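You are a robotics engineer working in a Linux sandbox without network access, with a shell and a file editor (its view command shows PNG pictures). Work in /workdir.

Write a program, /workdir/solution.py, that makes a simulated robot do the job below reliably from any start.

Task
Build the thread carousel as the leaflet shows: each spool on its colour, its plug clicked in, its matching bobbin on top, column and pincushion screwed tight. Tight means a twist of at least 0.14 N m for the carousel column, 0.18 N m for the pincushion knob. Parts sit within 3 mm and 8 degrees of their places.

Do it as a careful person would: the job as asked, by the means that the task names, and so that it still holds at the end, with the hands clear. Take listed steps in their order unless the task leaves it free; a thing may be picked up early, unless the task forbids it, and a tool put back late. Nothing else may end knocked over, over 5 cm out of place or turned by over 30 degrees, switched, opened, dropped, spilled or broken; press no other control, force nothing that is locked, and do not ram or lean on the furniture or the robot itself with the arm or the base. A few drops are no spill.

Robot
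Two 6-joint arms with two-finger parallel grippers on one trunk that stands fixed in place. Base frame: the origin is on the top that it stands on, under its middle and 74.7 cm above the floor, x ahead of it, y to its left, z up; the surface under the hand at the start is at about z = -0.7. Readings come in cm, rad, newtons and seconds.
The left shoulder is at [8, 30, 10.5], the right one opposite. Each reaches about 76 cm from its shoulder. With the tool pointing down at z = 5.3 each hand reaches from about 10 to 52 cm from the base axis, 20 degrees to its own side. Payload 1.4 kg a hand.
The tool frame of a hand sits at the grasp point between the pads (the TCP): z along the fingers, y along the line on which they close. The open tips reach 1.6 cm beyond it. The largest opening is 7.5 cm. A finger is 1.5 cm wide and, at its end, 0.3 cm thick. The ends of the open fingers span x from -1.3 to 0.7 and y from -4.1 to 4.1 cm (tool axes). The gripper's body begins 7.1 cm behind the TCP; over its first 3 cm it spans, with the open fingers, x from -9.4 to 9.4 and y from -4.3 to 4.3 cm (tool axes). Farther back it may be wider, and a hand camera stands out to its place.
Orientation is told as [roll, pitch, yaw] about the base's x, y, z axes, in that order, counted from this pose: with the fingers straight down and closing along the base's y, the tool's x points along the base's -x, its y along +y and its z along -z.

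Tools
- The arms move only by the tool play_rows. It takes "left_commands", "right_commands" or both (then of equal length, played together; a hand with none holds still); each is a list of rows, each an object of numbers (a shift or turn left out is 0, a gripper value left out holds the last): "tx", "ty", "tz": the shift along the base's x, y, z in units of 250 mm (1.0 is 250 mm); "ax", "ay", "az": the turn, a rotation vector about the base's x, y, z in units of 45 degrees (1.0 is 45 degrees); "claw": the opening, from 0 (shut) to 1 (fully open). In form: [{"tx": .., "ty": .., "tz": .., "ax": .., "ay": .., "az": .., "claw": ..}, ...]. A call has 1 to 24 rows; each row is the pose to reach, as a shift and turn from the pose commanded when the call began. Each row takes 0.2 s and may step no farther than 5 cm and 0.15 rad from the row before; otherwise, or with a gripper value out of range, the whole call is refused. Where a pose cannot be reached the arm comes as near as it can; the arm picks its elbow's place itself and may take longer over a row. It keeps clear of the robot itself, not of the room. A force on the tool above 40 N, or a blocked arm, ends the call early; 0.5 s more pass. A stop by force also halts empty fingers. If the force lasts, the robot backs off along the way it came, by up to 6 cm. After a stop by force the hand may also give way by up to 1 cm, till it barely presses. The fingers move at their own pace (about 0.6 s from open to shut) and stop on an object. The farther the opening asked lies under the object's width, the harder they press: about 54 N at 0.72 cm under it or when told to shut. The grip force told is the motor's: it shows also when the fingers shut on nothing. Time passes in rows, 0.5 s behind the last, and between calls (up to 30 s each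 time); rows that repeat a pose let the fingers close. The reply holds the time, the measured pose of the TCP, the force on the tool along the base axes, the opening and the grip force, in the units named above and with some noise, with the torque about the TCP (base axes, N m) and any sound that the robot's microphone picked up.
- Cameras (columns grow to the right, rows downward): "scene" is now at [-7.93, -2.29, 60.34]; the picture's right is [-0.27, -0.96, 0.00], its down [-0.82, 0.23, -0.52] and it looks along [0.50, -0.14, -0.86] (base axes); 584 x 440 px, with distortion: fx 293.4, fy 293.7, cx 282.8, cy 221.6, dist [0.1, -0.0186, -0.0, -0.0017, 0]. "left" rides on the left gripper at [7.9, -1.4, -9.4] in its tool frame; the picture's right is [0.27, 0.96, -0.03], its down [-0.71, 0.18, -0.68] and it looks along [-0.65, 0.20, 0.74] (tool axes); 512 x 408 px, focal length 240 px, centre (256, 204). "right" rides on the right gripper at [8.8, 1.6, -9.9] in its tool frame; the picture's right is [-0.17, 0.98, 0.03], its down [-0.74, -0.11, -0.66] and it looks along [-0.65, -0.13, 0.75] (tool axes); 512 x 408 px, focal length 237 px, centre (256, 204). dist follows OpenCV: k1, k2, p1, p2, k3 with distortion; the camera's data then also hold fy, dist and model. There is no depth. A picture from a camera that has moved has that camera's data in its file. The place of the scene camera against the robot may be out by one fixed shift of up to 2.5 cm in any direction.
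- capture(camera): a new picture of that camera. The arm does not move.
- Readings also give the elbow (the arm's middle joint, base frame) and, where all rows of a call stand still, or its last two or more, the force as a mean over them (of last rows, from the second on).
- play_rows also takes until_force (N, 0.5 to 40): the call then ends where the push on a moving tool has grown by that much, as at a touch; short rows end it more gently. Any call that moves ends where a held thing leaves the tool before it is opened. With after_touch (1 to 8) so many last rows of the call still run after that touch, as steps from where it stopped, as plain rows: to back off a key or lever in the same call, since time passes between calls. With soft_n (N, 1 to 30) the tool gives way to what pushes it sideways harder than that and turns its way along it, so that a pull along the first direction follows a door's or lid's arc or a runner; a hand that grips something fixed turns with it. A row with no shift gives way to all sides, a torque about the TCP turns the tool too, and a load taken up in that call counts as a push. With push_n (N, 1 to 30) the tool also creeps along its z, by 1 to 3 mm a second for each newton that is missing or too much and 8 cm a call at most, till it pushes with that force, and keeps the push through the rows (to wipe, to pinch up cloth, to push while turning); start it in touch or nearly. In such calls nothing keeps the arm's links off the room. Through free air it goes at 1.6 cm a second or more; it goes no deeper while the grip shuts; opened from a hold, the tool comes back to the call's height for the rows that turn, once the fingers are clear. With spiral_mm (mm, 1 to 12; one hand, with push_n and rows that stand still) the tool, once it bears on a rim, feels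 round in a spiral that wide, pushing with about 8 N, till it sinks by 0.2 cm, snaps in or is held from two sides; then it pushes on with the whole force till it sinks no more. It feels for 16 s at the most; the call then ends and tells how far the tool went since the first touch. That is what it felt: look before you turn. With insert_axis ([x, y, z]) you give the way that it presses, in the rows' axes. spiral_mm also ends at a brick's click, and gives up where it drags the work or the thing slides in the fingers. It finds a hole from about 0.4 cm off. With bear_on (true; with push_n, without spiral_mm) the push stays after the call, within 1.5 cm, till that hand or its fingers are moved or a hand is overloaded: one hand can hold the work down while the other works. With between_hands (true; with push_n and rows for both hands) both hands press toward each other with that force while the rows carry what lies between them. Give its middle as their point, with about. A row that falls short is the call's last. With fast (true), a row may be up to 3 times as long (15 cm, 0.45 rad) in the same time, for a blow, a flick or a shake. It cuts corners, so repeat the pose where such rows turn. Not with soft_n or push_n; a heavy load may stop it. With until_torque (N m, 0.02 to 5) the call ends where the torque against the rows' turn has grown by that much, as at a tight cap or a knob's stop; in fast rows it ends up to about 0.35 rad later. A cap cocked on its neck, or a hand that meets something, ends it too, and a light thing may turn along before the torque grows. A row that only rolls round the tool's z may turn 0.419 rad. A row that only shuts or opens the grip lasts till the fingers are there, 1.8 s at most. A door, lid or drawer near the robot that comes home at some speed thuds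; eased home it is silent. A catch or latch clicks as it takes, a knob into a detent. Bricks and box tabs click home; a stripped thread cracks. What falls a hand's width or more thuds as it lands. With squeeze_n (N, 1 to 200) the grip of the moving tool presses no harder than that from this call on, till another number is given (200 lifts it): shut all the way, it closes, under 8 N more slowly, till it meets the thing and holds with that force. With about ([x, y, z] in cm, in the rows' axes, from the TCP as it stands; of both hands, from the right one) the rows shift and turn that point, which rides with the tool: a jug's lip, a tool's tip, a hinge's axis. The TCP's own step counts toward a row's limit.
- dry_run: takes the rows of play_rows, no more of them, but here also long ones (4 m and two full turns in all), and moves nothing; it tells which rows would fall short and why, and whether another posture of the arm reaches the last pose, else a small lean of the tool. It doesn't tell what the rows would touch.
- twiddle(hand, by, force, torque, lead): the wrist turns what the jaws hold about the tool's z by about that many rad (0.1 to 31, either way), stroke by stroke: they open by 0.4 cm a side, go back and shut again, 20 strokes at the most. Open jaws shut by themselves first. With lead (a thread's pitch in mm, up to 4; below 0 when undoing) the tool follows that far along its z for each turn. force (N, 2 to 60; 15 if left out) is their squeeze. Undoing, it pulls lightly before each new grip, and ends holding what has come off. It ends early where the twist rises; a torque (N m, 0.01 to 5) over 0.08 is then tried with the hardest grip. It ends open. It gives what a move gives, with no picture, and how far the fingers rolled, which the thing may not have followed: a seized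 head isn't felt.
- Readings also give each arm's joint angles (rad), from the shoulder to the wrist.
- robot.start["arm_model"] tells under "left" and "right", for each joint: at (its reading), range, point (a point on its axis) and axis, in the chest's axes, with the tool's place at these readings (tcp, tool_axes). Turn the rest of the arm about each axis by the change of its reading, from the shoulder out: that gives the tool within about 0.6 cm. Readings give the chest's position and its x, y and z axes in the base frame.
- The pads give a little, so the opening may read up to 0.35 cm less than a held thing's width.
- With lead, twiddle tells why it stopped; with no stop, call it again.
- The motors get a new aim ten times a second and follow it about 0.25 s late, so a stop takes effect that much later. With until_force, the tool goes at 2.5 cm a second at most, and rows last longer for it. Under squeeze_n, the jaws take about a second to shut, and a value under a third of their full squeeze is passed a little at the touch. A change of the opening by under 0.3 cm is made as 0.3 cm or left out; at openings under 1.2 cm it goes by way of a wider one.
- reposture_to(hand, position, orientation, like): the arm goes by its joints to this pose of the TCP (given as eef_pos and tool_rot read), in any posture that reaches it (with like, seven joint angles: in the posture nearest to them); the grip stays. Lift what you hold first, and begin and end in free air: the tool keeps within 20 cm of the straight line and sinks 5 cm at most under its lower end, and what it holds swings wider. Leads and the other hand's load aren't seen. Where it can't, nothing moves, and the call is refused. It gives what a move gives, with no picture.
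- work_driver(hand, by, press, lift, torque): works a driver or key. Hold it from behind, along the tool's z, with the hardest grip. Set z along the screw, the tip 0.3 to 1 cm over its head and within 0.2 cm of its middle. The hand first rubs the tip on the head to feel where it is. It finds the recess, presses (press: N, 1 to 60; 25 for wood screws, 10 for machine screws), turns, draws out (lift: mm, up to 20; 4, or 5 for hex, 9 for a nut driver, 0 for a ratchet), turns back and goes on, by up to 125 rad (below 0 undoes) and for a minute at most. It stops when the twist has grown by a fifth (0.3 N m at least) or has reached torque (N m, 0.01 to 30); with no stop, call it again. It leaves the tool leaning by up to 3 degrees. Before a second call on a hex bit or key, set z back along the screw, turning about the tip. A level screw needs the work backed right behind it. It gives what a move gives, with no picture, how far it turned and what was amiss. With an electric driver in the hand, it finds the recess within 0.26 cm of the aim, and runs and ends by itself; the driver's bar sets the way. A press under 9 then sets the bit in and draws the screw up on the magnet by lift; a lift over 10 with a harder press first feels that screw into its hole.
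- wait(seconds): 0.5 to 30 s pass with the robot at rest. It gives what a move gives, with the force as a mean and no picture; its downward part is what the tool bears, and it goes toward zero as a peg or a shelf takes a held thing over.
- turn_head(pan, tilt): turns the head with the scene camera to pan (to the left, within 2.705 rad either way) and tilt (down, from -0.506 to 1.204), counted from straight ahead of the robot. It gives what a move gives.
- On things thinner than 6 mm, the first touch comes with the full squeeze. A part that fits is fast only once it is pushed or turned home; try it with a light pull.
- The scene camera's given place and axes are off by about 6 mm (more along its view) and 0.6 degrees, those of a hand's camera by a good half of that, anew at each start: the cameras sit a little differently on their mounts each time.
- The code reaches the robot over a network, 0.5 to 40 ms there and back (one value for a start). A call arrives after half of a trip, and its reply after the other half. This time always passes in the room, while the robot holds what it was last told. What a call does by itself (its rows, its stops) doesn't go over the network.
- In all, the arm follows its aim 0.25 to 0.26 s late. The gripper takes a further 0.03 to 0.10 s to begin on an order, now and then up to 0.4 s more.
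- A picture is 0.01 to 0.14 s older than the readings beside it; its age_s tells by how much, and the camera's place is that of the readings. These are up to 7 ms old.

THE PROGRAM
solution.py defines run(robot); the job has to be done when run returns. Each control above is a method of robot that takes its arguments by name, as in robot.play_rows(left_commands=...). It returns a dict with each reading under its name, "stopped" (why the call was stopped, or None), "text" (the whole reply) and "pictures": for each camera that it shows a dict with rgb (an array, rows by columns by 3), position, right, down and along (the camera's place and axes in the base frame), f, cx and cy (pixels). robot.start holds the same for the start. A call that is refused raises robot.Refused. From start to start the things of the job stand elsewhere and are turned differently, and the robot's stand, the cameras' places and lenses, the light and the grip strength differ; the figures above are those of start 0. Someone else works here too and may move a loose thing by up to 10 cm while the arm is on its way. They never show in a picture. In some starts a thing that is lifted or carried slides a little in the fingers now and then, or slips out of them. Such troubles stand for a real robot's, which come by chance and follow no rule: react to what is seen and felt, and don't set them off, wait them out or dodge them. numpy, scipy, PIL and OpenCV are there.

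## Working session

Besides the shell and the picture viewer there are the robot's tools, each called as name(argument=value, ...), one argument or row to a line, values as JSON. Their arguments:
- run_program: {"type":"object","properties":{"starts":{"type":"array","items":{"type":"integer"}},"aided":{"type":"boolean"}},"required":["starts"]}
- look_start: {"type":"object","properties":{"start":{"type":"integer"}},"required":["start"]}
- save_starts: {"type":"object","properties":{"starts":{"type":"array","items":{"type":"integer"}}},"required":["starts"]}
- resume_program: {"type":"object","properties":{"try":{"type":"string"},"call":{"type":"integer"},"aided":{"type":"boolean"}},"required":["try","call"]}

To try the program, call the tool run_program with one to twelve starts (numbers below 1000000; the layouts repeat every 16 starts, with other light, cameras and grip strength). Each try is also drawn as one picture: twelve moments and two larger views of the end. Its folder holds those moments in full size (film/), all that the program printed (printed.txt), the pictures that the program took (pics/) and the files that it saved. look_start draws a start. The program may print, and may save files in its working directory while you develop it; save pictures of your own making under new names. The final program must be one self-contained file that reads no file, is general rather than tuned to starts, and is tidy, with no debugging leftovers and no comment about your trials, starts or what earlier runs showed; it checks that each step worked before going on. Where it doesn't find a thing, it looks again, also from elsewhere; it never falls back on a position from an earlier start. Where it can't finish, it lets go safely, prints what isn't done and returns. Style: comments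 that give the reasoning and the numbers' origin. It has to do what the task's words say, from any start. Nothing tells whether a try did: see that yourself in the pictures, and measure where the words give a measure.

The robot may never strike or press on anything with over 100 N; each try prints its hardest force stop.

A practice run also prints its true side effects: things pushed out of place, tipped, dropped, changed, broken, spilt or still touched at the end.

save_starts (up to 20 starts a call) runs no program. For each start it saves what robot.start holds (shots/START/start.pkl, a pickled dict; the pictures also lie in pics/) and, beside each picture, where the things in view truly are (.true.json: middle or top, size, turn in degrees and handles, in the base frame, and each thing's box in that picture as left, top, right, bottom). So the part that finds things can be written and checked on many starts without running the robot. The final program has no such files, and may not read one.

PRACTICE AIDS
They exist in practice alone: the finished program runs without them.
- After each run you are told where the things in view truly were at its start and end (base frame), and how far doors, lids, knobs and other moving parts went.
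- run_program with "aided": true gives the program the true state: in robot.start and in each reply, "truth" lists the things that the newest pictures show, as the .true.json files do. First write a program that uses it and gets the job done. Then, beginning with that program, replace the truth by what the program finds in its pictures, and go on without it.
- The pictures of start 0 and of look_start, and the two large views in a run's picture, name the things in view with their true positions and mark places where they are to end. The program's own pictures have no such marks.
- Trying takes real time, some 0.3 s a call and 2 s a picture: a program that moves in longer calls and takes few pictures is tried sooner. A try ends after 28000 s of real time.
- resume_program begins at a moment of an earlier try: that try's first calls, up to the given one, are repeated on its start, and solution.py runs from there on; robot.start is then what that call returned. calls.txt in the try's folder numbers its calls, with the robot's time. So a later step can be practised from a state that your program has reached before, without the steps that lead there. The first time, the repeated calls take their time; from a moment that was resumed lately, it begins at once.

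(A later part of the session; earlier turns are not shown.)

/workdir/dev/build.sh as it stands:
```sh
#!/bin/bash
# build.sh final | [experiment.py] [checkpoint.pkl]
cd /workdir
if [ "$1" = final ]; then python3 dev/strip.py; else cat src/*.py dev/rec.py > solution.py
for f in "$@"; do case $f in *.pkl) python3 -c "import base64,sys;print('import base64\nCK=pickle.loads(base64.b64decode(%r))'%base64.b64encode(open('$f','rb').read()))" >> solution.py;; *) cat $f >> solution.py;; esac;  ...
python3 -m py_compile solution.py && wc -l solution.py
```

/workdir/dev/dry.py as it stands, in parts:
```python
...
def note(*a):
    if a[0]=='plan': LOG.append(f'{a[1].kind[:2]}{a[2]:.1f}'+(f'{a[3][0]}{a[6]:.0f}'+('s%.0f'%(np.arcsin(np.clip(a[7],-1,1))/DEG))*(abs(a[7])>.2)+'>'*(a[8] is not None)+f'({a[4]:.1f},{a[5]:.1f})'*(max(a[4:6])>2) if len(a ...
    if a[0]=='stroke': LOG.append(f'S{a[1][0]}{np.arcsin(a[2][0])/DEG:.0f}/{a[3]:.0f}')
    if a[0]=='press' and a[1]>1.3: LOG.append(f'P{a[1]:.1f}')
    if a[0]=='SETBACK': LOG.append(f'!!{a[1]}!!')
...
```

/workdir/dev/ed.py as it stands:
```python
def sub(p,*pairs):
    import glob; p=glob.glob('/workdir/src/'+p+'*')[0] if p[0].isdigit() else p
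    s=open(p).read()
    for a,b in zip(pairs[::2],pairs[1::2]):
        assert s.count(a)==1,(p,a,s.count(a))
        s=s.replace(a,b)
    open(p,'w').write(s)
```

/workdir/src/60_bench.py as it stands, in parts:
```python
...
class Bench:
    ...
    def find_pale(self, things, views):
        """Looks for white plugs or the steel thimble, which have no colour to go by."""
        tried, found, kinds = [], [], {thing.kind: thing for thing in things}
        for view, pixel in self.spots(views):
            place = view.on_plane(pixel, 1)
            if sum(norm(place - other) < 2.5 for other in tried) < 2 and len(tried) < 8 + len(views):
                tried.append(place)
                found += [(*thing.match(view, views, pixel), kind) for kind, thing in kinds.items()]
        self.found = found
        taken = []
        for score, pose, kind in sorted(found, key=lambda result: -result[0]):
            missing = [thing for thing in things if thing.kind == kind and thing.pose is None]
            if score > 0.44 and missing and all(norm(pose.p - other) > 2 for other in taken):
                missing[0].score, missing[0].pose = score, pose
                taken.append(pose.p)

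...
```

```bash
cd /workdir && cat src/40* src/50*
```

```text
# ---------------------------------------------------------------- an arm

class Setback(Exception):
    """A step didn't work out; the caller looks again and starts it anew."""


class NoWay(Setback):
    """The arm can't get there; it hasn't moved."""


# Friction holds each joint this far short of its aim (rad), as the readings show after a slow move.
STICTION = np.array([0.004, 0.013, 0.010, 0.009, 0.011, 0.011])
STIFFNESS = np.array([80, 80, 80, 10, 10, 10])  # N m for each rad that a joint is behind its aim


class Arm:
    """Moves one hand by its true pose on the mat.

    The readings are off by how the arm is mounted and by a fixed angle in each joint (mount and offsets, fitted to
    the pictures), and by some play and sag (residue, taken from the latest picture).
    """

    def __init__(self, rig, side):
        start = rig.robot.start
        self.rig, self.side = rig, side
        self.inward = 1 if side == 'right' else -1  # the sense of a bearing toward the other arm
        self.chain = Chain(start['arm_model'][side], np.array(start['chest position']))
        self.aim = self.reading  # rows count from the pose last commanded, which the robot doesn't tell
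        self.sure = False  # whether that guess has been checked
        self.mount, self.offsets, self.residue = rig.stand, np.zeros(6), Pose()
        self.records = []  # postures as read, each with the hand's pose as seen
        self.camera = self.reading.inv @ View(start['pictures'][side]).pose
        self.shapes = {}
        self.held, self.grip = None, None  # the thing in the fingers, and its pose in tool axes

    def value(self, name):
        return self.rig.state[f'{self.side}_{name}']

    @property
    def other(self):
        return next(arm for arm in self.rig.arms if arm is not self)

    @property
    def gap(self):
        return self.value('finger_gap')

    @property
    def reading(self):
        return Pose(self.value('eef_pos'), Rotation.from_euler('xyz', self.value('tool_rot')).as_matrix() @ DOWN)

    @property
    def posture(self):
        reading = self.reading
        return self.chain.posture(reading.p, reading.R)

    @property
    def pose(self):
        return Pose(*self.places(self.posture))

    @property
    def foot(self):
        return self.mount(self.chain.foot)

    def places(self, postures):
        """The hand's true place and axes at postures as read."""
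        p, R = self.chain.tool(postures + self.offsets)
        return self.mount(p) + self.residue.p, self.residue.R @ self.mount.R @ R

    def postures(self, poses):
        """The postures, as read, at which the hand truly has these poses."""
        back = self.mount.inv
        p, R = np.array([pose.p for pose in poses]), np.array([pose.R for pose in poses])
        return self.chain.posture(back(p - self.residue.p), back.R @ self.residue.R.T @ R) - self.offsets

    def margin(self, postures):
        return np.minimum(self.chain.margin(postures), self.chain.margin(postures + self.offsets))

    def shape(self, gap=None):
        gap = round(self.gap if gap is None else gap, 1)
        if gap not in self.shapes:
            self.shapes[gap] = HandShape(gap, self.camera)
        return self.shapes[gap]

    # ---- clearance

    def limbs(self, posture=None):
        """The arm as solids, for the other one to keep clear of: its links, then its hand."""
        posture = self.posture if posture is None else posture
        shoulder, elbow, wrist, hub = self.mount(self.chain.joints(posture))
        hand, hinge = Pose(*self.places(posture)), self.mount.R @ self.chain.hinge(posture)
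        return [Solid.rod(shoulder, elbow, 4.5), Solid.rod(elbow, wrist, 6), Solid.rod(wrist, hub, 4),
                Solid.rod(hub, hub + 6 * hinge, 3.5), Solid.rod(hub, hand((-4.4, 0, -11)), 3.5),
                Solid.rod(hand((-2, 0, -12)), hand(self.camera.p), 2.4),
                Solid(hand @ Pose((-4, 0, -6.5)), 5.4, self.gap / 2 + 4, 4),
                Solid(hand @ Pose((-1.7, 0, -0.5)), 2.4, self.gap / 2 + 1, 2.1)]

    def clearance(self, postures, solids, gap=None, load=None):
        """How near the hand, its wrist and its load come to the solids and to the arm's own upper link."""
        balls = self.shape(gap).balls
        if load is not None:
            balls = np.vstack([balls, np.c_[load, np.zeros(len(load))]])
        p, R = self.places(postures)
        joints = self.mount(self.chain.joints(postures))
        motor = joints[:, 3] + 5.5 * self.chain.hinge(postures) @ self.mount.R.T
        forearm = [joints[:, 1] * share + joints[:, 2] * (1 - share) for share in (0, 0.3, 0.65, 1)]
        points = np.concatenate([p[:, None] + balls[:, :3] @ R.transpose(0, 2, 1), np.stack([motor] + forearm, 1)], 1)
        radii = np.r_[balls[:, 3], 4, 4, 5, 6, 6]
        link = unit(joints[:, 1] - joints[:, 0])[:, None]
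        hand = points[:, :-4] - joints[:, :1]
        along = np.clip((hand * link).sum(2), 0, self.chain.lengths[0])[..., None]
        nearest = (norm(hand - along * link) - radii[:-4]).min(1) - 3.2
        for solid in solids:
            rows = np.minimum(solid.distance(p - 7 * R[:, :, 2]) - 15, solid.distance(joints[:, 2]) - 32) < nearest
            if rows.any():
                nearest[rows] = np.minimum(nearest[rows], (solid.distance(points[rows]) - radii).min(1))
        return nearest

    def load(self):
        """Points over the held thing, in tool axes."""
        return None if self.held is None else np.vstack([s.corners()[::3] for s in self.held.shape.solids(self.grip)])

    # ---- moving

    def rows(self, postures):
        p, R = self.chain.tool(np.array(postures))
        turns = turn_of(R @ self.aim.R.T)
        for before, vector in zip(turns, turns[1:]):  # the robot blends the vectors, so they must not flip at half a turn
            if norm(vector - before) > np.pi:
                vector -= 2 * np.pi * unit(vector)
        moves = np.c_[(p - self.aim.p) / 25, turns / (45 * DEG)]
        return [dict(zip(('tx', 'ty', 'tz', 'ax', 'ay', 'az'), move)) for move in moves.tolist()]

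    def play(self, postures, gap=None, **options):
        """Commands postures, one a row. The robot counts anew from where a move was cut short."""
        for first in range(0, len(postures), 24):
            batch = postures[first:first + 24]
            rows = self.rows(batch)
            if gap is not None:
                rows = [dict(row, claw=float(np.clip(gap / WIDEST, 0, 1))) for row in rows]
            reply = self.rig.call('play_rows', **{f'{self.side}_commands': rows}, **options)
            trouble = reply['stopped'] or next((reply[key] for key in reply if 'out of reach' in key), None)
            self.aim, self.sure = (self.reading, False) if trouble else (Pose(*self.chain.tool(batch[-1])), self.sure)
            if self.held and self.gap < 0.15:
                thing, self.held = self.held, None
                thing.last = Pose((*self.pose.p[:2], thing.last.p[2]), thing.last.R)
                raise Setback(f'the {thing} slipped out of the fingers')
            if trouble:
                raise Setback(f'the {self.side} arm stopped: {trouble}')

    def paced(self, stops, pace=1.0):
        """Postures along straight lines in joint space, no farther apart than a row may step (5 cm, 0.15 rad)."""
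        postures = []
        for a, b in zip(stops, stops[1:]):
            p, R = self.chain.tool(np.linspace(a, b, 13))
            angle = norm(turn_of(R[1:] @ R[:-1].transpose(0, 2, 1))).max()
            count = int(12 * max(norm(np.diff(p, axis=0)).max() / 4.5, angle / 0.14) / pace) + 1
            postures += list(np.linspace(a, b, count + 1)[1:])
        return np.array(postures)

    @property
    def aimed(self):
        return self.chain.posture(self.aim.p, self.aim.R)

    def routes(self, start, goal):
        """Ways to try, as postures to pass: straight, lifted from the shoulder, by the rest posture, then by chance."""
        def lifted(posture, by):
            return posture - by * np.eye(6)[1]

        def drawn_in(posture, roll):
            return np.r_[posture[0], self.rest[1:5], roll]

        yield []
        for by in (0.12, 0.25, 0.4, 0.6):
            yield [lifted((start + goal) / 2, by)]
            yield [lifted(start, by), lifted(goal, by)]
        yield [drawn_in(start, start[5]), drawn_in(goal, goal[5])]
        chance = np.random.default_rng(0)
        for wide in np.linspace(0.15, 0.7, 120):
            yield [lifted(end, wide / 2) + wide * chance.normal(size=6) * [0.5, 0.5, 0.7, 0.7, 0.7, 1] for end in (start, goal)]

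    def travel(self, goal, gap=None):
        """Takes the arm to a posture by a way that keeps 2 cm from everything, or what its two ends allow."""
        start, load, solids = self.aimed, self.load(), self.rig.obstacles() + self.other.limbs()
        if self.other.held is not None:
            solids += self.other.held.shape.solids(self.other.pose @ self.other.grip)
        wide = max(self.gap, gap or 0)
        ends = self.clearance(np.array([start, goal]), solids, wide, load)
        best = (-FAR, None)
        for stops in self.routes(start, goal):
            stops = [start, *(np.clip(stop, self.chain.low + 0.05, self.chain.high - 0.05) for stop in stops), goal]
            way = self.paced(stops, 0.4)
            gone = np.cumsum(norm(np.diff(self.chain.tool(np.vstack([start, way]))[0], axis=0)))
            wanted = np.minimum(2.0, np.minimum(ends[0] + 0.15 * gone, ends[1] + 0.15 * (gone[-1] - gone)) - 0.3)
            spare = (self.clearance(way, solids, wide, load) - wanted).min()
            if spare > max(best[0], -1.0) and self.can_do(way[np.linspace(0, len(way) - 1, min(len(way), 24)).astype(int)]):
                best = (spare, stops)
            if best[0] >= 0:
                break
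        if best[1] is None:
            raise NoWay(f'the {self.side} arm finds no free way')
        way = self.paced(best[1])
        before = way[-2] if len(way) > 1 else start
        self.play([*way[:-1], goal + 0.3 * (before - goal), goal], gap)  # the last step is split, to come in gently
        if not self.sure:  # in free air, the hand comes to rest at the commanded pose
            self.play([*(goal + self.shiver(11, 2.8, 0.8)), goal])
            self.aim, self.sure = self.reading, True

    def can_do(self, postures):
        """Asks the robot, which knows its own body better than the solids here."""
        try:
            reply = self.rig.robot.dry_run(**{f'{self.side}_commands': self.rows(postures)})
        except self.rig.robot.Refused:
            return False
        return not any('fall short' in key for key in reply)

    @property
    def rest(self):
        """Drawn back and raised, the hand over the arm's own part of the mat."""
        return np.array([0.15 * self.inward, -2.25, 2.0, -0.25, 0, 0])

    def park(self):
        if norm(self.aimed - self.rest) > 0.05:
            self.travel(self.rest)

    def line(self, goal, step=1.5):
        """Postures along the straight line to a pose."""
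        start = self.pose
        if start.angle_to(goal) > 0.5:
            raise Setback('a short move would turn the hand farther than was planned')
        count = int(max(norm(goal.p - start.p) / step, start.angle_to(goal) / 0.09)) + 1
        postures = self.postures([start.toward(goal, (k + 1) / count) for k in range(count)])
        return np.clip(postures, self.chain.low, self.chain.high - 0.025)

    def track(self, postures, **options):
        """Passes through postures, each joint aimed ahead by what its friction holds it back."""
        lead = 0.8 * STICTION * np.tanh(np.diff(np.vstack([self.posture, postures]), axis=0) / 0.002)
        self.play(self.paced([self.aimed, *(postures + lead)], 3 if options.get('fast') else 1), **options)

    def glide(self, goal, step=1.5):
        self.track(self.line(goal, step))

    def follow(self, poses, **options):
        self.track(self.postures(poses[1:]), **options)

    def push(self, posture, force):
        """Bears down with a force (N) on what the hand touches at a posture: each joint is aimed ahead by its share."""
        aim = posture - force * self.chain.jacobian(posture, self.chain.tool(posture)[0])[:, 2] / 100 / STIFFNESS
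        self.play(self.paced([*np.linspace(self.aimed, aim, 4), *(aim + self.shiver(3, 0.9))]))

    def twist(self):
        """The clockwise twist on what the hand grips (N m): the mean of the torque told and of what the roll joint's lag
        behind its aim amounts to. Both hold about 0.08 N m of the joint's own friction."""
        return (self.value('moment')[2] + STIFFNESS[5] * (self.aimed - self.posture)[5] / -self.pose.axis[2]) / 2 - 0.08

    @staticmethod
    def shiver(count, first=1.7, last=0.0):
        """Aims that swing to and fro by a little more than friction holds. Dying away, they leave each joint in the
        middle of its dead band, some 0.3 mm from the aim instead of 3. Neighbouring joints swing against each other,
        which keeps the fingertips nearly still."""
        size = np.linspace(first, last, count) * (-1.0) ** np.arange(count)
        return np.outer(size, STICTION * [1, 1, -1, 1, -1, 1])

    def settle(self, goal):
        """Brings the hand exactly to a nearby pose; False if something holds it back."""
        postures = self.line(goal)
        self.play(self.paced([self.aimed, *postures[:-1], *(postures[-1] + self.shiver(8))]))
        if norm(self.aim.p - self.reading.p) > 0.13:  # a stretched arm has more friction and is slower
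            self.play([*(postures[-1] + self.shiver(11, 2.8, 0.8)), postures[-1]])
        self.sure = norm(self.aim.p - self.reading.p) < 0.25
        if self.sure:
            self.aim = self.aim.toward(self.reading, 0.3)
        else:
            note('UNSETTLED', self.reading.p - self.aim.p)
        return self.sure

    def sink(self, goal, step=0.14, stir=0.0):
        """Creeps straight to a pose, or round it at a radius. Shivering keeps it within half a millimetre of its way."""
        circle = stir * heading(np.arange(10) * 36 * DEG)
        postures = self.postures([goal.shifted(shift) for shift in circle] + [goal]) if stir else self.line(goal, step)
        count = len(postures)
        self.play([*(postures + self.shiver(count, 1.2, 1.2)), *(postures[-1] + (-1) ** count * self.shiver(3, 0.8))])

    def fingers(self, gap, squeeze=None):
        self.play([self.aimed], gap, **({'squeeze_n': squeeze} if squeeze else {}))

    # ---- seeing

    def look(self):
        """Takes a picture, and from the mat's lines in it learns where the hand truly is."""
        view = View(self.rig.robot.capture(camera=self.side)['pictures'][self.side])
        view.arm, view.posture, view.pose = self, self.posture, self.pose @ self.camera
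        self.anchor(view)
        if view.anchored and self.records:
            hand = view.pose @ self.camera.inv
            if len(self.records) < 30 and min(norm(view.posture - posture) for posture, _ in self.records) > 0.4:
                self.records.append((view.posture, hand))
                self.calibrate()
            self.is_at(hand)
        return view

    def screen(self, view):
        """Marks what the gripper, the furniture and the arms hide in a picture."""
        view.sight = np.minimum(view.frame(), self.shape().sight(view))
        view.screen(self.rig.stand(self.rig.leaflet(CARD)), 0.1, 4)
        for solid in self.rig.furniture()[:len(self.rig.fixtures)] + self.other.limbs()[:6] + self.limbs(view.posture)[:1]:
            view.screen(solid.corners())

    def anchor(self, view):
        self.screen(view)
        strokes = strokes_of(view.rgb)
        places = view.on_plane(strokes.mean(1), 0)
        strokes = strokes[view.shows(places) & self.rig.on_mat(places)] if len(strokes) else strokes
        seen = pose_on_grid(view, strokes, *((0.3, 0.01) if self.records else (1.5, 0.07)))
        view.pose, view.anchored = seen or view.pose, seen is not None

    def calibrate(self):
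        """Fits the arm's mount and its joints' offsets to the records; what is left is about 1 mm and 0.3 degrees."""
        postures, hands = zip(*self.records)
        seen_p, seen_R = np.array([hand.p for hand in hands]), np.array([hand.R for hand in hands])
        self.residue = Pose()

        def misses(x):
            self.mount = self.rig.stand.turned(x[3:6] * DEG, self.rig.stand(self.chain.foot)).shifted(x[:3])
            self.offsets = x[6:] * [0.1, 0.5, 0.5, 3, 3, 3] * DEG
            p, R = self.places(np.array(postures))
            return np.r_[x, (p - seen_p).ravel() / 0.12, turn_of(R @ seen_R.transpose(0, 2, 1)).ravel() / 0.005]

        self.misses = misses(least_squares(misses, np.zeros(12), loss='soft_l1', f_scale=2, max_nfev=12).x)

    def look_at(self, spot, distance, avoid=None):
        """Takes a picture of a spot from as steep above as the arm allows, away from the direction to avoid."""
        ray = unit([-0.5, 0, 0.87])  # in tool axes: passes just before the fingertips
        axes = [turn(tilt) @ turn(yaw * EZ) @ DOWN for tilt in lattice(0.75, 0.25) for yaw in np.arange(18) * 20 * DEG]
        poses = [Pose(spot - R @ (self.camera.p + distance * ray), R) for R in axes]
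        postures, rays = self.postures(poses), np.array(axes) @ ray
        cost = np.arccos(-rays[:, 2]) + 0.12 * norm(postures - self.posture)
        if avoid is not None:
            cost -= 3 * np.minimum(norm(rays - avoid), 0.6)
        solids = self.rig.obstacles() + self.other.limbs()
        for k in [k for k in np.argsort(cost) if self.margin(postures[k]) > 0.08][:60]:
            if self.clearance(postures[k:k + 1], solids, load=self.load())[0] > 3:
                try:
                    self.travel(postures[k], None if self.held else WIDEST)
                    return self.look()
                except NoWay:
                    continue

    def is_at(self, pose):
        self.residue = Pose()
        model = self.pose
        self.residue = Pose(pose.p - model.p, pose.R @ model.R.T)

    def find_camera(self, pictures):
        """The camera sits some mm from where its data say; the open fingers in its pictures tell where."""
        fingers = Wire([chain(side, 0.15) for side in pair(FINGER_OUTLINE, self.gap)])
        views = [View(picture) for picture in pictures]
        for view in views:
            view.pose = self.camera
        guesses = [Pose(self.camera.axis * k) for k in np.arange(-1.2, 1.3, 0.3)]
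        shifts = lattice(1.2, 0.06, *self.camera.R.T[:2])
        pose = max((view.search(fingers, guesses, shifts, blur=2)[0] for view in views[:3]), key=lambda r: r[0])[1]
        pose = fit(views, fingers, pose, [0.4] * 3 + [0.003] * 3, Pose(), reaches=(5, 3, 2, 1.5, 1.5))
        self.finger_score = [view.scores(fingers, pose)[0] for view in views], pose.p
        self.camera, self.shapes = pose.inv @ self.camera, {}


# ---------------------------------------------------------------- the robot on its mat

# The leaflet is an A3 card that leans back by 30 degrees; its frame is at the middle of its lower edge.
CARD = np.array([(0, -21, 0), (0, 21, 0), (0, 21, 29.7), (0, -21, 29.7)])
LEAFLET = Wire([chain(CARD[[0, 1, 2, 3, 0]], 1.0)], 0.8)
MAT_HALF, MAT_FRONT, MAT_BACK = 56, -59, 20  # the mat's edges from the leaflet's foot, less 3 cm


class Rig:
    """The robot's two arms, where it stands on the mat, and what is around it."""

    def __init__(self, robot):
        self.robot, self.state, self.sounds = robot, dict(robot.start), []
        ruling = sum(ruling_of(View(robot.start['pictures'][side])) for side in ('left', 'right'))
        self.stand = Pose(0.5 * EZ, turn(-np.angle(ruling) / 4 * EZ))  # the robot's base frame on the mat
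        self.arms = [Arm(self, 'left'), Arm(self, 'right')]
        self.bench = Bench(self)
        self.leaflet, self.chance = None, np.random.default_rng(0)
        # In the base frame: the camera's mast with its foot, and each arm's plate and first motor.
        self.fixtures = [Solid(Pose(), 5.2, 3), Solid.rod(0 * EZ, np.array([-8.0, 0, 58]), 2.6)]
        for arm in self.arms:
            self.fixtures += [Solid(Pose(arm.chain.foot), 4.2, 11, 1.2), Solid(Pose(arm.chain.foot), 5.2, 13)]

    def call(self, name, **arguments):
        try:
            reply = getattr(self.robot, name)(**arguments)
        except self.robot.Refused as refusal:
            raise Setback(f'the robot refused: {refusal}') from refusal
        self.state.update(reply)
        self.sounds += [str(reply[key]) for key in reply if 'sound' in key or 'heard' in key]
        return reply

    @property
    def clicked(self):
        return any('snap' in sound or 'click' in sound for sound in self.sounds)

    @property
    def desk(self):
        """A frame on the mat, square to it, at the middle of the leaflet's foot."""
        return Pose(self.stand(self.leaflet.p) * [1, 1, 0])

    def furniture(self):
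        solids = [Solid(self.stand @ solid.pose, *solid.half) for solid in self.fixtures]
        if self.leaflet:
            solids += [Solid(self.stand @ self.leaflet @ Pose((4, 0, 14)), 4.1, 21.1, 16),
                       Solid(self.desk.shifted(80 * EY), 200, 10, 200)]  # the wall, 10 cm or more left of the mat
        return solids

    def obstacles(self, but=()):
        solids, base = [Solid(Pose(-10 * EZ), 300, 300, 10)] + self.furniture() + self.bench.solids(but), self.bench.base
        if base.last and not base.pose:  # someone has moved it, by 10 cm at most
            solids += [Solid(s.pose, s.half[0] + 10, s.half[1]) for t in [base] + self.bench.fitted for s in t.shape.solids(t.last)]
        return solids

    def on_mat(self, points):
        local = self.desk.inv(points)
        return (np.abs(local[..., 1]) < MAT_HALF) & (local[..., 0] > MAT_FRONT) & (local[..., 0] < MAT_BACK)

    def find_leaflet(self):
        """Looks for the leaflet with the head camera: it is in the arms' way, and it tells where the wall is."""
        for pan, tilt in ((0, 0.8), (0.35, 0.8), (-0.35, 0.8), (0, 0.6)):
            self.call('turn_head', pan=pan, tilt=tilt)
            view = View(self.robot.capture(camera='scene')['pictures']['scene'])
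            guesses = [Pose((55, 0, 0.5), turn(yaw * DEG * EZ) @ self.stand.R.T @ turn(30 * DEG * EY))
                       for yaw in range(-12, 13, 2)]
            poses = [fit([view], LEAFLET, pose, [3, 3, 0.7, 0.02, 0.03, 0.1], reaches=(6, 4, 3, 2, 2))
                     for _, pose in view.search(LEAFLET, guesses, lattice(32, 0.7), blur=2)[:4]]
            pose = max(poses, key=lambda pose: view.scores(LEAFLET, pose)[0])
            if view.scores(LEAFLET, pose)[0] > 0.55:
                self.leaflet = pose
                return
        raise Setback('the leaflet is not to be seen')

    def refine_leaflet(self, views):
        """The head camera is good to 3 cm only, and parts stand that near the leaflet."""
        pose = self.stand @ self.leaflet
        for view in views:
            view.sight = np.minimum(view.frame(), view.arm.shape().sight(view))
        shifts = lattice(5, 0.3)
        foot = Pose((*pose.p[:2], 0.45), swing(EY, unit(pose.R[:, 1] * [1, 1, 0])) @ turn(30 * DEG * EY))
        guesses = [foot.turned(yaw * DEG * EZ, foot.p) for yaw in (-3, -1.5, 0, 1.5, 3)]
        scores = np.array([sum(view.scores(LEAFLET, guess, shifts, 2) for view in views) for guess in guesses])
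        k, j = np.unravel_index(scores.argmax(), scores.shape)
        pose = fit(views, LEAFLET, guesses[k].shifted(shifts[j]), [1, 1, 0.02, 0, 0, 0.03], reaches=(5, 3, 2))
        self.leaflet = self.stand.inv @ pose
        for view in views:
            view.arm.screen(view)

    def set_up(self):
        """Finds the cameras on their brackets, the leaflet, and the arms' errors. Gives pictures of the whole mat."""
        for arm in self.arms:
            arm.travel(arm.rest, WIDEST)
        self.find_leaflet()
        rough = self.survey()
        for arm in self.arms:
            arm.find_camera([view.picture for view in rough if view.arm is arm])
        self.calibrate([view for view in rough if view.anchored])
        views = [View(view.picture) for view in rough]
        for view, old in zip(views, rough):
            view.arm, view.posture, view.pose = old.arm, old.posture, Pose(*old.arm.places(old.posture)) @ old.arm.camera
            view.arm.anchor(view)
        self.refine_leaflet(views)
        return views

    def survey(self, aside=0.0):
        """Pictures of the whole mat from some 30 cm up, each by the nearer hand."""
        views = []
        for arm in self.arms:
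            arm.other.park()
            for bearing, reach in ((-0.75, 32), (-0.35, 50), (0.05, 27), (0.1, 55), (0.55, 50), (0.75, 30), (1.35, 25)):
                spot = self.stand(arm.chain.foot + reach * heading(np.array(bearing * arm.inward + aside)))
                view = arm.look_at(spot, 33) if self.on_mat(spot) else None
                views += [view] if view else []
        return views

    def calibrate(self, views):
        """Fits the robot's stand on the mat and each joint's offset to the camera poses that the grid gave."""
        hands = [view.pose @ view.arm.camera.inv for view in views]
        hubs = np.array([hand(-view.arm.chain.hand) for hand, view in zip(hands, views)])
        read = np.array([view.arm.chain.joints(view.posture)[3] for view in views])
        # The grid tells places only up to whole squares: take the stand at which all wrists agree on the squares' phase.
        stands = [self.stand.turned(yaw * EZ, self.stand.p) for yaw in np.arange(-8, 8, 0.2) * DEG]
        phases = np.array([np.exp(2j * np.pi / CELL * (hubs - stand(read))).sum(0) for stand in stands])
        best = np.abs(phases[:, :2]).sum(1).argmax()
        self.stand = stands[best].shifted(np.angle(phases[best]) * CELL / 2 / np.pi)
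        for view, hand, squares in zip(views, hands, np.round((hubs - self.stand(read)) / CELL)):
            view.arm.records.append((view.posture, hand.shifted(-squares * [CELL, CELL, 0])))
        for arm in self.arms:
            if len(arm.records) < 3:
                raise Setback(f'the {arm.side} camera does not make out the mat')
            arm.calibrate()
        left, right = (arm.foot for arm in self.arms)
        middle = Pose((left + right) / 2, swing(EY, unit((left - right) * [1, 1, 0])))
        self.stand = middle @ Pose(-sum(arm.chain.foot for arm in self.arms) / 2)
```

```bash
cd /workdir && cat dev/ed.py && python3 - <<'E'
exec(open('dev/ed.py').read())
sub('60','len(tried) < 8 + len(views)','len(tried) < 12 + len(views)')
s=open('dev/dry.py').read()
s=s.replace("*(abs(a[7])>.2)","*bool(abs(a[7])>.2)").replace("*(max(a[4:6])>2)","*bool(max(a[4:6])>2)")
open('dev/dry.py','w').write(s)
E
rm -f tmp/found128.pkl; ls tmp/found*; export OMP_NUM_THREADS=1 OPENBLAS_NUM_THREADS=1
(timeout 560 python3 dev/dry.py 0 1 2 3 4 5 6 7 > tmp/d1.txt 2>&1 &  timeout 560 python3 dev/dry.py 8 9 11 12 13 14 15 > tmp/d2.txt 2>&1; wait); cut -c1-900 tmp/d1.txt tmp/d2.txt
```

```text
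def sub(p,*pairs):
    import glob; p=glob.glob('/workdir/src/'+p+'*')[0] if p[0].isdigit() else p
    s=open(p).read()
    for a,b in zip(pairs[::2],pairs[1::2]):
        assert s.count(a)==1,(p,a,s.count(a))
        s=s.replace(a,b)
    open(p,'w').write(s)
tmp/found136.pkl
L0 rygb 739s cpu28 co1.8r-65 Sr-10/225 [limit -0.04 follow] sp1.1r-30 sp1.8r-20 sp2.1l-40 sp1.1r-10 pl2.8r90> pl1.7r60 pl1.9r-60 pl3.4r100> pl2.1l-60 pl3.1r-110> pl1.9l-60 bo1.2r-20 bo1.4r-20 bo1.5l-30 bo1.1r-10 th1.5r-30 di0.9r-20 kn1.0r-20 Sr-10/185
L1 rygb 698s cpu23 co1.8r60 Sl-10/225 sp1.0r-10 sp1.4l-20 sp1.1l-10 sp1.0l-10 pl3.0r-110> pl1.7l-60 pl3.0r-110> pl1.7l-60 pl2.9r60 pl2.3r60 bo1.1l-20 bo1.0l-20 bo1.0l-10 bo0.9l-20 th1.4r0 di1.0r-20 kn0.9r-20 Sl-10/185
L2 rygb 740s cpu32 co1.8l-70 Sl-10/220 sp1.2l0 sp2.6r-40(0.6,2.0) sp1.1l-10 sp1.3l-30 pl3.2r-120> pl1.8l-60 pl3.2r80> pl2.1l-60 pl3.2l90> pl1.9l-65 pl3.0r80> pl1.8l-60 bo1.1l-20 bo2.0l20 bo1.2l-20 bo1.1l-20 th1.1l-30 di1.2l-20 kn1.1l-20 Sl-20/155
L3 rygb 401s cpu12 co1.7r-65 Sl-10/185 sp1.4l-10 sp1.3l-20 sp1.2l-10 sp1.1l-30 plinf@[ 14. -19.] !!neither hand can carry the plug!! plinf@[47. -3.] !!neither hand can carry the plug!! pl2.2r60 pl3.3l-65(1.2,2.1) plinf@[ 14. -19.] !!neither hand can carry the plug!! plinf@[47. -3.] !!neither hand can carry the plug!! plinf@[ 14. -19.] !!neither hand can carry the plug!! plinf@[47. -3.] !!neither hand can carry the plug!! plinf@[ 14. -19.] !!neither hand can carry the plug!! plinf@[47. -3.] !!neither hand can carry the plug!! plinf@[ 14. -19.] !!neither hand can carry the plug!! plinf@[47. -3.] !!neither hand can carry the plug!! FAILED giving up
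L4 rygb 748s cpu29 co2.4l60 Sr-10/225 sp1.0r-30 sp1.5l-20 sp2.6r20 sp1.1l-30 pl2.7r60 pl1.9r60 pl3.1r-100> pl1.9l-65 pl2.9r-110> pl1.7l60 bo1.3l-20 bo1.4r-20 bo1.1r-20 bo1.4l-20 th1.3r-30 di1.0r-20 kn1.1l-30 Sr-20/160
L5 rygb 761s cpu37 co2.8r110> co1.4r-65 Sr-10/225 sp1.1r-30 sp1.4r-20 sp1.7l10 sp1.1l-20 pl2.0r-60 pl3.3r100> pl1.9r60 pl3.1r-110> pl1.9l-60 pl2.9r-110> pl1.7l-60 bo1.0r-20 bo1.7l-30 bo1.7l20 bo1.1l-20 th1.1r-30 di1.3r-30 kn1.1l-30 Sr-20/150
L6 rygb 732s cpu21 co2.0r-60 Sl-10/220 sp1.2l0 sp1.5l-20 sp1.1l-10 sp1.6l-30 pl2.7r60 pl3.7r-110> pl2.3r-60 pl3.2r80> pl2.0l-60 pl1.7l60 bo1.1l-20 bo0.9l-20 bo1.1l-10 bo1.1l-20 th1.1l-30 di1.8r-40 kn0.9l-20 Sl-10/165
L7 rygb 742s cpu30 co1.5r-65 Sr-20/160 sp1.6l-20 sp1.5l-20 sp1.5l-40 sp2.5r10 pl1.9r60 pl3.2r-90> pl1.9r-60 P1.4 pl3.1r-100> pl1.8l-65 P1.4 pl3.0r-110> pl1.7l-60 bo1.3l-20 bo1.3l-20 bo1.3l-20 bo1.0l-20 th1.2l-30 di1.1r-20 kn1.1l-30 Sr-20/125
L8 rygb 409s cpu15 co3.6r-110> co1.5r-65 Sr-10/190 sp1.4r-30 sp2.3r-20 sp1.7l-40 sp1.5l-30 plinf@[ 47. -49.] !!neither hand can carry the plug!! pl3.0r-100> pl1.7r-60 pl2.5r60 pl2.2r-65 plinf@[ 47. -49.] !!neither hand can carry the plug!! plinf@[ 47. -49.] !!neither hand can carry the plug!! plinf@[ 47. -49.] !!neither hand can carry the plug!! plinf@[ 47. -49.] !!neither hand can carry the plug!! plinf@[ 47. -49.] !!neither hand can carry the plug!! plinf@[ 47. -49.] !!neither hand can carry the plug!! plinf@[ 47. -49.] !!neither hand can carry the plug!! plinf@[ 47. -49.] !!neither hand can carry the plug!! FAILED giving up
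L9 rygb 743s cpu26 co2.1r-70 Sl-20/165 sp1.6l10 sp1.2r-20 sp1.5l-20 sp1.7l-20 pl2.8l100> pl1.6l-60 pl3.0l-70(1.0,2.0) pl3.3r-100> pl2.1r-60 P1.4 pl3.7l80> pl1.8l-65 P1.3 bo1.2l-30 bo1.2l-20 bo1.2l-20 bo1.2l-20 th1.3l-30 di1.4r-30 kn1.1l-30 Sl-30/145
L11 rygb 745s cpu36 co2.8r50 Sr0/235 sp1.1r-20 sp1.3r-10 sp1.0r-10 sp2.9r-40> sp1.0r-10 pl4.5r120s30>(2.3,0.9) pl1.7r60 pl3.3r-100> pl1.9r-60 pl3.1r-110> pl1.8l-65 pl2.0r60 bo1.2l-20 bo1.3l-30 bo1.2l-20 bo0.9r-10 th1.2r0 di1.0r-20 kn1.1r-20 Sr-10/200
L12 rygb 741s cpu29 co2.7r100> co1.4r-60 Sr-10/210 sp1.4l-10 sp1.3l-20 sp1.3l-10 sp2.0r-20 pl3.0r-100> pl1.7r-65 pl2.4r60 pl3.1r-110> pl1.9l60 pl2.2r60 bo1.2r-20 bo1.1l-20 bo1.2l-20 bo1.0l-20 th1.3r-30 di1.0r-20 kn1.0l-20 Sr-20/140
L13 rygb 401s cpu20 co1.7r-65 Sr-10/225 sp1.1r-10 sp1.6r-20 sp1.2l-20 sp1.6l-30 pl1.9r-65 pl3.3r90> pl2.1l-65 pl2.9r-110> pl1.8l-60 !!neither camera can look there!! !!neither camera can look there!! !!neither camera can look there!! !!neither camera can look there!! !!neither camera can look there!! !!neither camera can look there!! !!neither camera can look there!! !!neither camera can look there!! FAILED giving up
L14 rygb 968s cpu39 co2.0r60 Sl-10/175 sp1.1r-30 sp1.3l-20 sp1.6l-20 sp1.4l-30 pl3.0r110> pl1.6r-60 pl3.1r-100> pl1.8r-65 pl2.5l60 !!the plug does not go onto its post!! pl3.7r100> pl2.2l-60 P1.6 pl1.9l60 !!the plug does not go onto its post!! pl2.6l60 !!the plug does not go onto its post!! pl3.9l60(1.9,2.0) bo1.1l-20 bo1.2l-20 bo1.9r-30 bo1.3l-20 th1.1l-30 di1.3r-30 kn1.0l-30 Sl-20/135
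L15 rygb 707s cpu23 co2.6r-70 Sl0/240 sp1.3l-10 sp1.3l0 sp1.0l-10 sp1.0l-10 pl2.4r-65 pl3.2r-110> pl1.8l60 pl2.9r60 pl3.6l90> pl2.4r-60 bo1.1l-20 bo1.1l-20 bo1.2l-20 bo1.5l-30 th1.4l20 di1.8l-40 kn1.0l-20 Sl-10/185
```

```bash
cd /workdir && dev/build.sh && cat dev/rec.py | cut -c1-220
```

```text
2065 solution.py

# ---- dev only
import pickle, time, traceback, sys
np.set_printoptions(precision=2, suppress=True, linewidth=220)
class Recorder:
    def __init__(s, robot):
        s.robot, s.start, s.Refused, s.n = robot, robot.start, robot.Refused, 0
        s.f = open('log.pkl', 'wb'); pickle.dump(dict(robot.start), s.f); s.truth = robot.start.get('truth'); s.t=0
        s.known = set(robot.start) | {'text', 'pictures', 'stopped', 'truth', 'taken'}
    def __getattr__(s, name):
        def call(**kw):
            t=time.time()
            try: r = getattr(s.robot, name)(**kw)
            except s.Refused as e:
                pickle.dump((name, kw, str(e)), s.f); s.f.flush(); s.n += 1
                note('REFUSED', name, str(e)[:200]); raise
            finally: s.t+=time.time()-t
            s.n += 1
            pickle.dump((name, kw, dict(r)), s.f); s.f.flush()
            if r.get('truth'): s.truth = r['truth']
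            ex = {k: v for k, v in r.items() if k not in s.known and 'joints allow' not in k and 'mean force' not in k}
            if name == 'dry_run': ex = {k: v for k, v in ex.items() if 'short' in k}
            if ex or r.get('stopped'): note('   reply', name, r.get('stopped'), str(ex)[:300])
            return r
        return call
NOTES = None; REC = None; RIG = [None]
def note(*a):
    t = RIG[0].state['clock'] if RIG[0] else 0
    print(f'[{REC.n if REC else 0} {t:.0f}s]', *[round(float(x), 3) if isinstance(x, (float, np.floating)) else x for x in a], file=NOTES or sys.stdout, flush=True)
_init = Rig.__init__
def _i(self, robot): self.state = dict(robot.start); RIG[0] = self; _init(self, robot)
Rig.__init__ = _i
_run = globals().get('run')
def run(robot):
    global NOTES, REC
    NOTES = open('notes.txt', 'w'); REC = Recorder(robot); t = time.time()
    try: globals().get('experiment', _run)(REC)
    except Exception: note(traceback.format_exc()); print(traceback.format_exc()[-150:])
    _flush(); print(f'real {time.time()-t:.0f} in calls {REC.t:.0f} cpu {time.process_time():.0f} calls {REC.n}')
def tr(name, k=None):
    T = [t for t in REC.truth or [] if t['name'].endswith(name)]
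    if len(T) > 1: T = [t for t in T if t['centre'][2] > 3]
    return [(t['centre'], t['yaw'], t['tilt']) for t in T]
SHOW = []
_look = Arm.look
def _l(self):
    v = _look(self); _flush(); SHOW.append((v, REC.n)); return v
def _flush():
    while SHOW:
        v, n = SHOW.pop(); rig = RIG[0]; a = v.arm
        with open('views.pkl', 'ab') as f: pickle.dump((n, a.side, _pp(v.pose), v.anchored, v.posture, dump(rig)), f)
        im = cv2.resize((255 * (v.rgb[..., ::-1] / 255) ** .75).astype(np.uint8), None, fx=2, fy=2, interpolation=cv2.INTER_CUBIC)
        items = [(t.shape, t.pose, (0, 0, 255)) for t in rig.bench.things if t.pose] + ([(a.held.shape, v.pose @ a.camera.inv @ a.grip, (255, 0, 255))] if a.held else [])
        for shape, pose, c in items:
            if unit(pose.p - v.pose.p) @ v.pose.axis > .2:
                P, uv, _ = v.trace(shape, pose)
                for x, y in np.round(uv[v.shows(P)] * 2 + .5).astype(int) if len(P) else (): im[y, x] = c
        cv2.imwrite(f'v{n:04d}.jpg', im, [cv2.IMWRITE_JPEG_QUALITY, 92, cv2.IMWRITE_JPEG_SAMPLING_FACTOR, cv2.IMWRITE_JPEG_SAMPLING_FACTOR_444])
_call = Rig.call
def _c(self, name, **k): _flush(); return _call(self, name, **k)
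Arm.look = _l; Rig.call = _c
def _pp(x): return None if x is None else (x.p, x.R)
def _up(x): return None if x is None else Pose(*x)
def dump(rig):
    return dict(stand=_pp(rig.stand), leaflet=_pp(rig.leaflet), state={k: v for k, v in rig.state.items() if k not in ('pictures', 'truth')},
        arms=[dict(aim=_pp(a.aim), mount=_pp(a.mount), residue=_pp(a.residue), camera=_pp(a.camera), grip=_pp(a.grip), offsets=a.offsets, 
                   chain=vars(a.chain), records=[(q, _pp(h)) for q, h in a.records], held=a.held and rig.bench.things.index(a.held)) for a in rig.arms],
        things=[{k: (('P', _pp(v)) if isinstance(v, Pose) else v) for k, v in vars(t).items() if k not in ('shape', 'tilts', 'drawn')} for t in rig.bench.things],
        extra=getattr(rig, 'extra', None))
def checkpoint(rig, label='', slots=None):
    if slots: rig.extra = [s.paint for s in slots[1:5]], [(s.thing and rig.bench.things.index(s.thing), s.done) for s in slots]
    n = REC.n + globals().get('CK', {}).get('n', 0)
    pickle.dump(dict(dump(rig), n=n), open(f'ck{n:04d}.pkl', 'wb')); note('CHECKPOINT', n, label)
def restore(robot, D=None):
    D = D or CK; rig = Rig.__new__(Rig); RIG[0] = rig
    rig.robot, rig.state, rig.sounds, rig.stand, rig.leaflet = robot, {**D['state'], **{k: v for k, v in robot.start.items() if k != 'arm_model'}}, [], _up(D['stand']), _up(D['leaflet'])
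    rig.bench = Bench(rig); rig.arms = []; rig.extra = D['extra']
    for t, d in zip(rig.bench.things, D['things']):
        for k, v in d.items(): setattr(t, k, _up(v[1]) if isinstance(v, tuple) and v[:1] == ('P',) else v)
    for side, d in zip(('left', 'right'), D['arms']):
        a = Arm.__new__(Arm); a.rig, a.side, a.inward, a.shapes = rig, side, 1 if side == 'right' else -1, {}
        a.chain = Chain.__new__(Chain); vars(a.chain).update(d['chain'])
        for k in ('aim', 'mount', 'residue', 'camera', 'grip'): setattr(a, k, _up(d[k]))
        a.offsets, a.sure, a.records = d['offsets'], False, [(q, _up(h)) for q, h in d['records']]
        a.held = None if d['held'] is None else rig.bench.things[d['held']]; rig.arms.append(a)
    rig.chance = np.random.default_rng(0)
    for t in rig.bench.fitted:
        if rig.bench.base.pose: rig.bench.seat(t, t.seat)
    rig.fixtures = [Solid(Pose(), 5.2, 3), Solid.rod(0 * EZ, np.array([-8.0, 0, 58]), 2.6)]
    for arm in rig.arms: rig.fixtures += [Solid(Pose(arm.chain.foot), 4.2, 11, 1.2), Solid(Pose(arm.chain.foot), 5.2, 13)]
    return rig

def err(arm):
    """true less believed place of the held thing, against the base"""
    T = REC and REC.truth or []; rig = arm.rig; b = [t for t in T if t['name'] == 'carousel base']; p = (arm.pose @ arm.grip).p - rig.bench.base.pose.p - 2.2 * EZ
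    E = [rig.stand.R @ np.subtract(t['centre'], b[0]['centre']) - p for t in T if b and t['name'].endswith(arm.held.kind)]
    return ('err', min(E, key=norm))[1] if E else ''
def resume(robot, upto=99):
    rig = restore(robot); slots = leaflet_steps(rig.extra[0])
    for s, (k, d) in zip(slots, rig.extra[1]): s.thing, s.done = k and rig.bench.things[k], d
    for s in slots[:upto]:
        if not s.done: checkpoint(rig, s, slots); persist(rig, fill, s)
    for a in rig.arms: a.park()
```

run_program(
  starts=[1],
  aided=true,
)

```text
start 1: the program ran to its end; ended at 992 s after 622 calls; force stops 0; side effects: none; picture: runs/024_start1/film.png
truly, at the start (base frame, cm): carousel base middle [20.8, 0.5, 1.7], turned 94.0 degrees; red silk spool middle [25.8, -24.0, 1.7], turned 80.0 degrees; red silk bobbin middle [46.5, 24.8, 0.1], turned 88.0 degrees; yellow silk spool middle [46.4, 0.3, 1.7], turned 123.0 degrees; yellow silk bobbin middle [31.4, 19.0, 0.1], turned 93.0 degrees; green silk spool middle [36.5, 17.2, 1.7], turned 38.0 degrees; green silk bobbin middle [45.4, 30.6, 0.1], turned 168.0 degrees; blue silk spool middle [26.6, 24.4, 1.7], turned -141.0 degrees; blue silk bobbin middle [35.0, 24.8, 0.1], turned -129.0 degrees; quilting thimble middle [37.2, -7.1, 0.6], turned 171.0 degrees; brass dish middle [14.1, -16.3, 0.2], turned 80.0 degrees; bobbin plug middle [33.0, -40.4, 0.3], turned -43.0 degrees; bobbin plug middle [48.1, -15.6, 0.3], turned -164.0 degrees; bobbin plug middle [45.2, -10.8, 0.3], turned -121.0 degrees; bobbin plug middle [46.7, -36.4, 0.3], turned -59.0 degrees; carousel column middle [43.8, -27.5, 1.0], turned -146.0 degrees
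truly, at the end (base frame, cm): carousel base middle [20.8, 0.5, 1.7], turned 94.0 degrees; red silk bobbin middle [46.5, 24.8, 0.1], turned 88.0 degrees; yellow silk spool middle [16.0, 3.5, 3.7], turned 124.0 degrees; yellow silk bobbin middle [31.4, 19.0, 0.1], turned 93.0 degrees; green silk spool middle [16.5, -3.2, 3.7], turned -67.0 degrees; green silk bobbin middle [45.4, 30.6, 0.1], turned 168.0 degrees; blue silk spool middle [23.0, -4.7, 3.7], turned 159.0 degrees; blue silk bobbin middle [35.0, 24.8, 0.1], turned -129.0 degrees; quilting thimble middle [37.2, -7.1, 0.6], turned 171.0 degrees; brass dish middle [14.1, -16.3, 0.2], turned 80.0 degrees; bobbin plug middle [27.4, 7.0, 0.5], turned 37.0 degrees; bobbin plug middle [54.6, -8.3, 0.4], turned -167.0 degrees; bobbin plug middle [19.5, 6.1, 2.3], turned -164.0 degrees; carousel column middle [20.8, 0.5, 6.7], turned -51.0 degrees; pincushion knob middle [38.0, -11.7, 1.9], turned 68.0 degrees; plug block middle [33.7, -26.2, 0.5], turned -107.0 degrees
Setback: the robot refused: row 1 steps farther than a row can; nothing moved.
Setback: the plug is not where it was.
Setback: the plug is not on its post.
Setback: the plug is not on its post.
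Setback: the carousel is not where it was.
Setback: neither hand can carry the plug.
Setback: the plug is not on its post.
Setback: the plug is not on its post.
Stopped: giving up.
Not done: red plug, yellow plug, green plug, blue plug, red bobbin, yellow bobbin, green bobbin, blue bobbin, thimble, dish, knob.
real 784 in calls 698 cpu 84 calls 622
```

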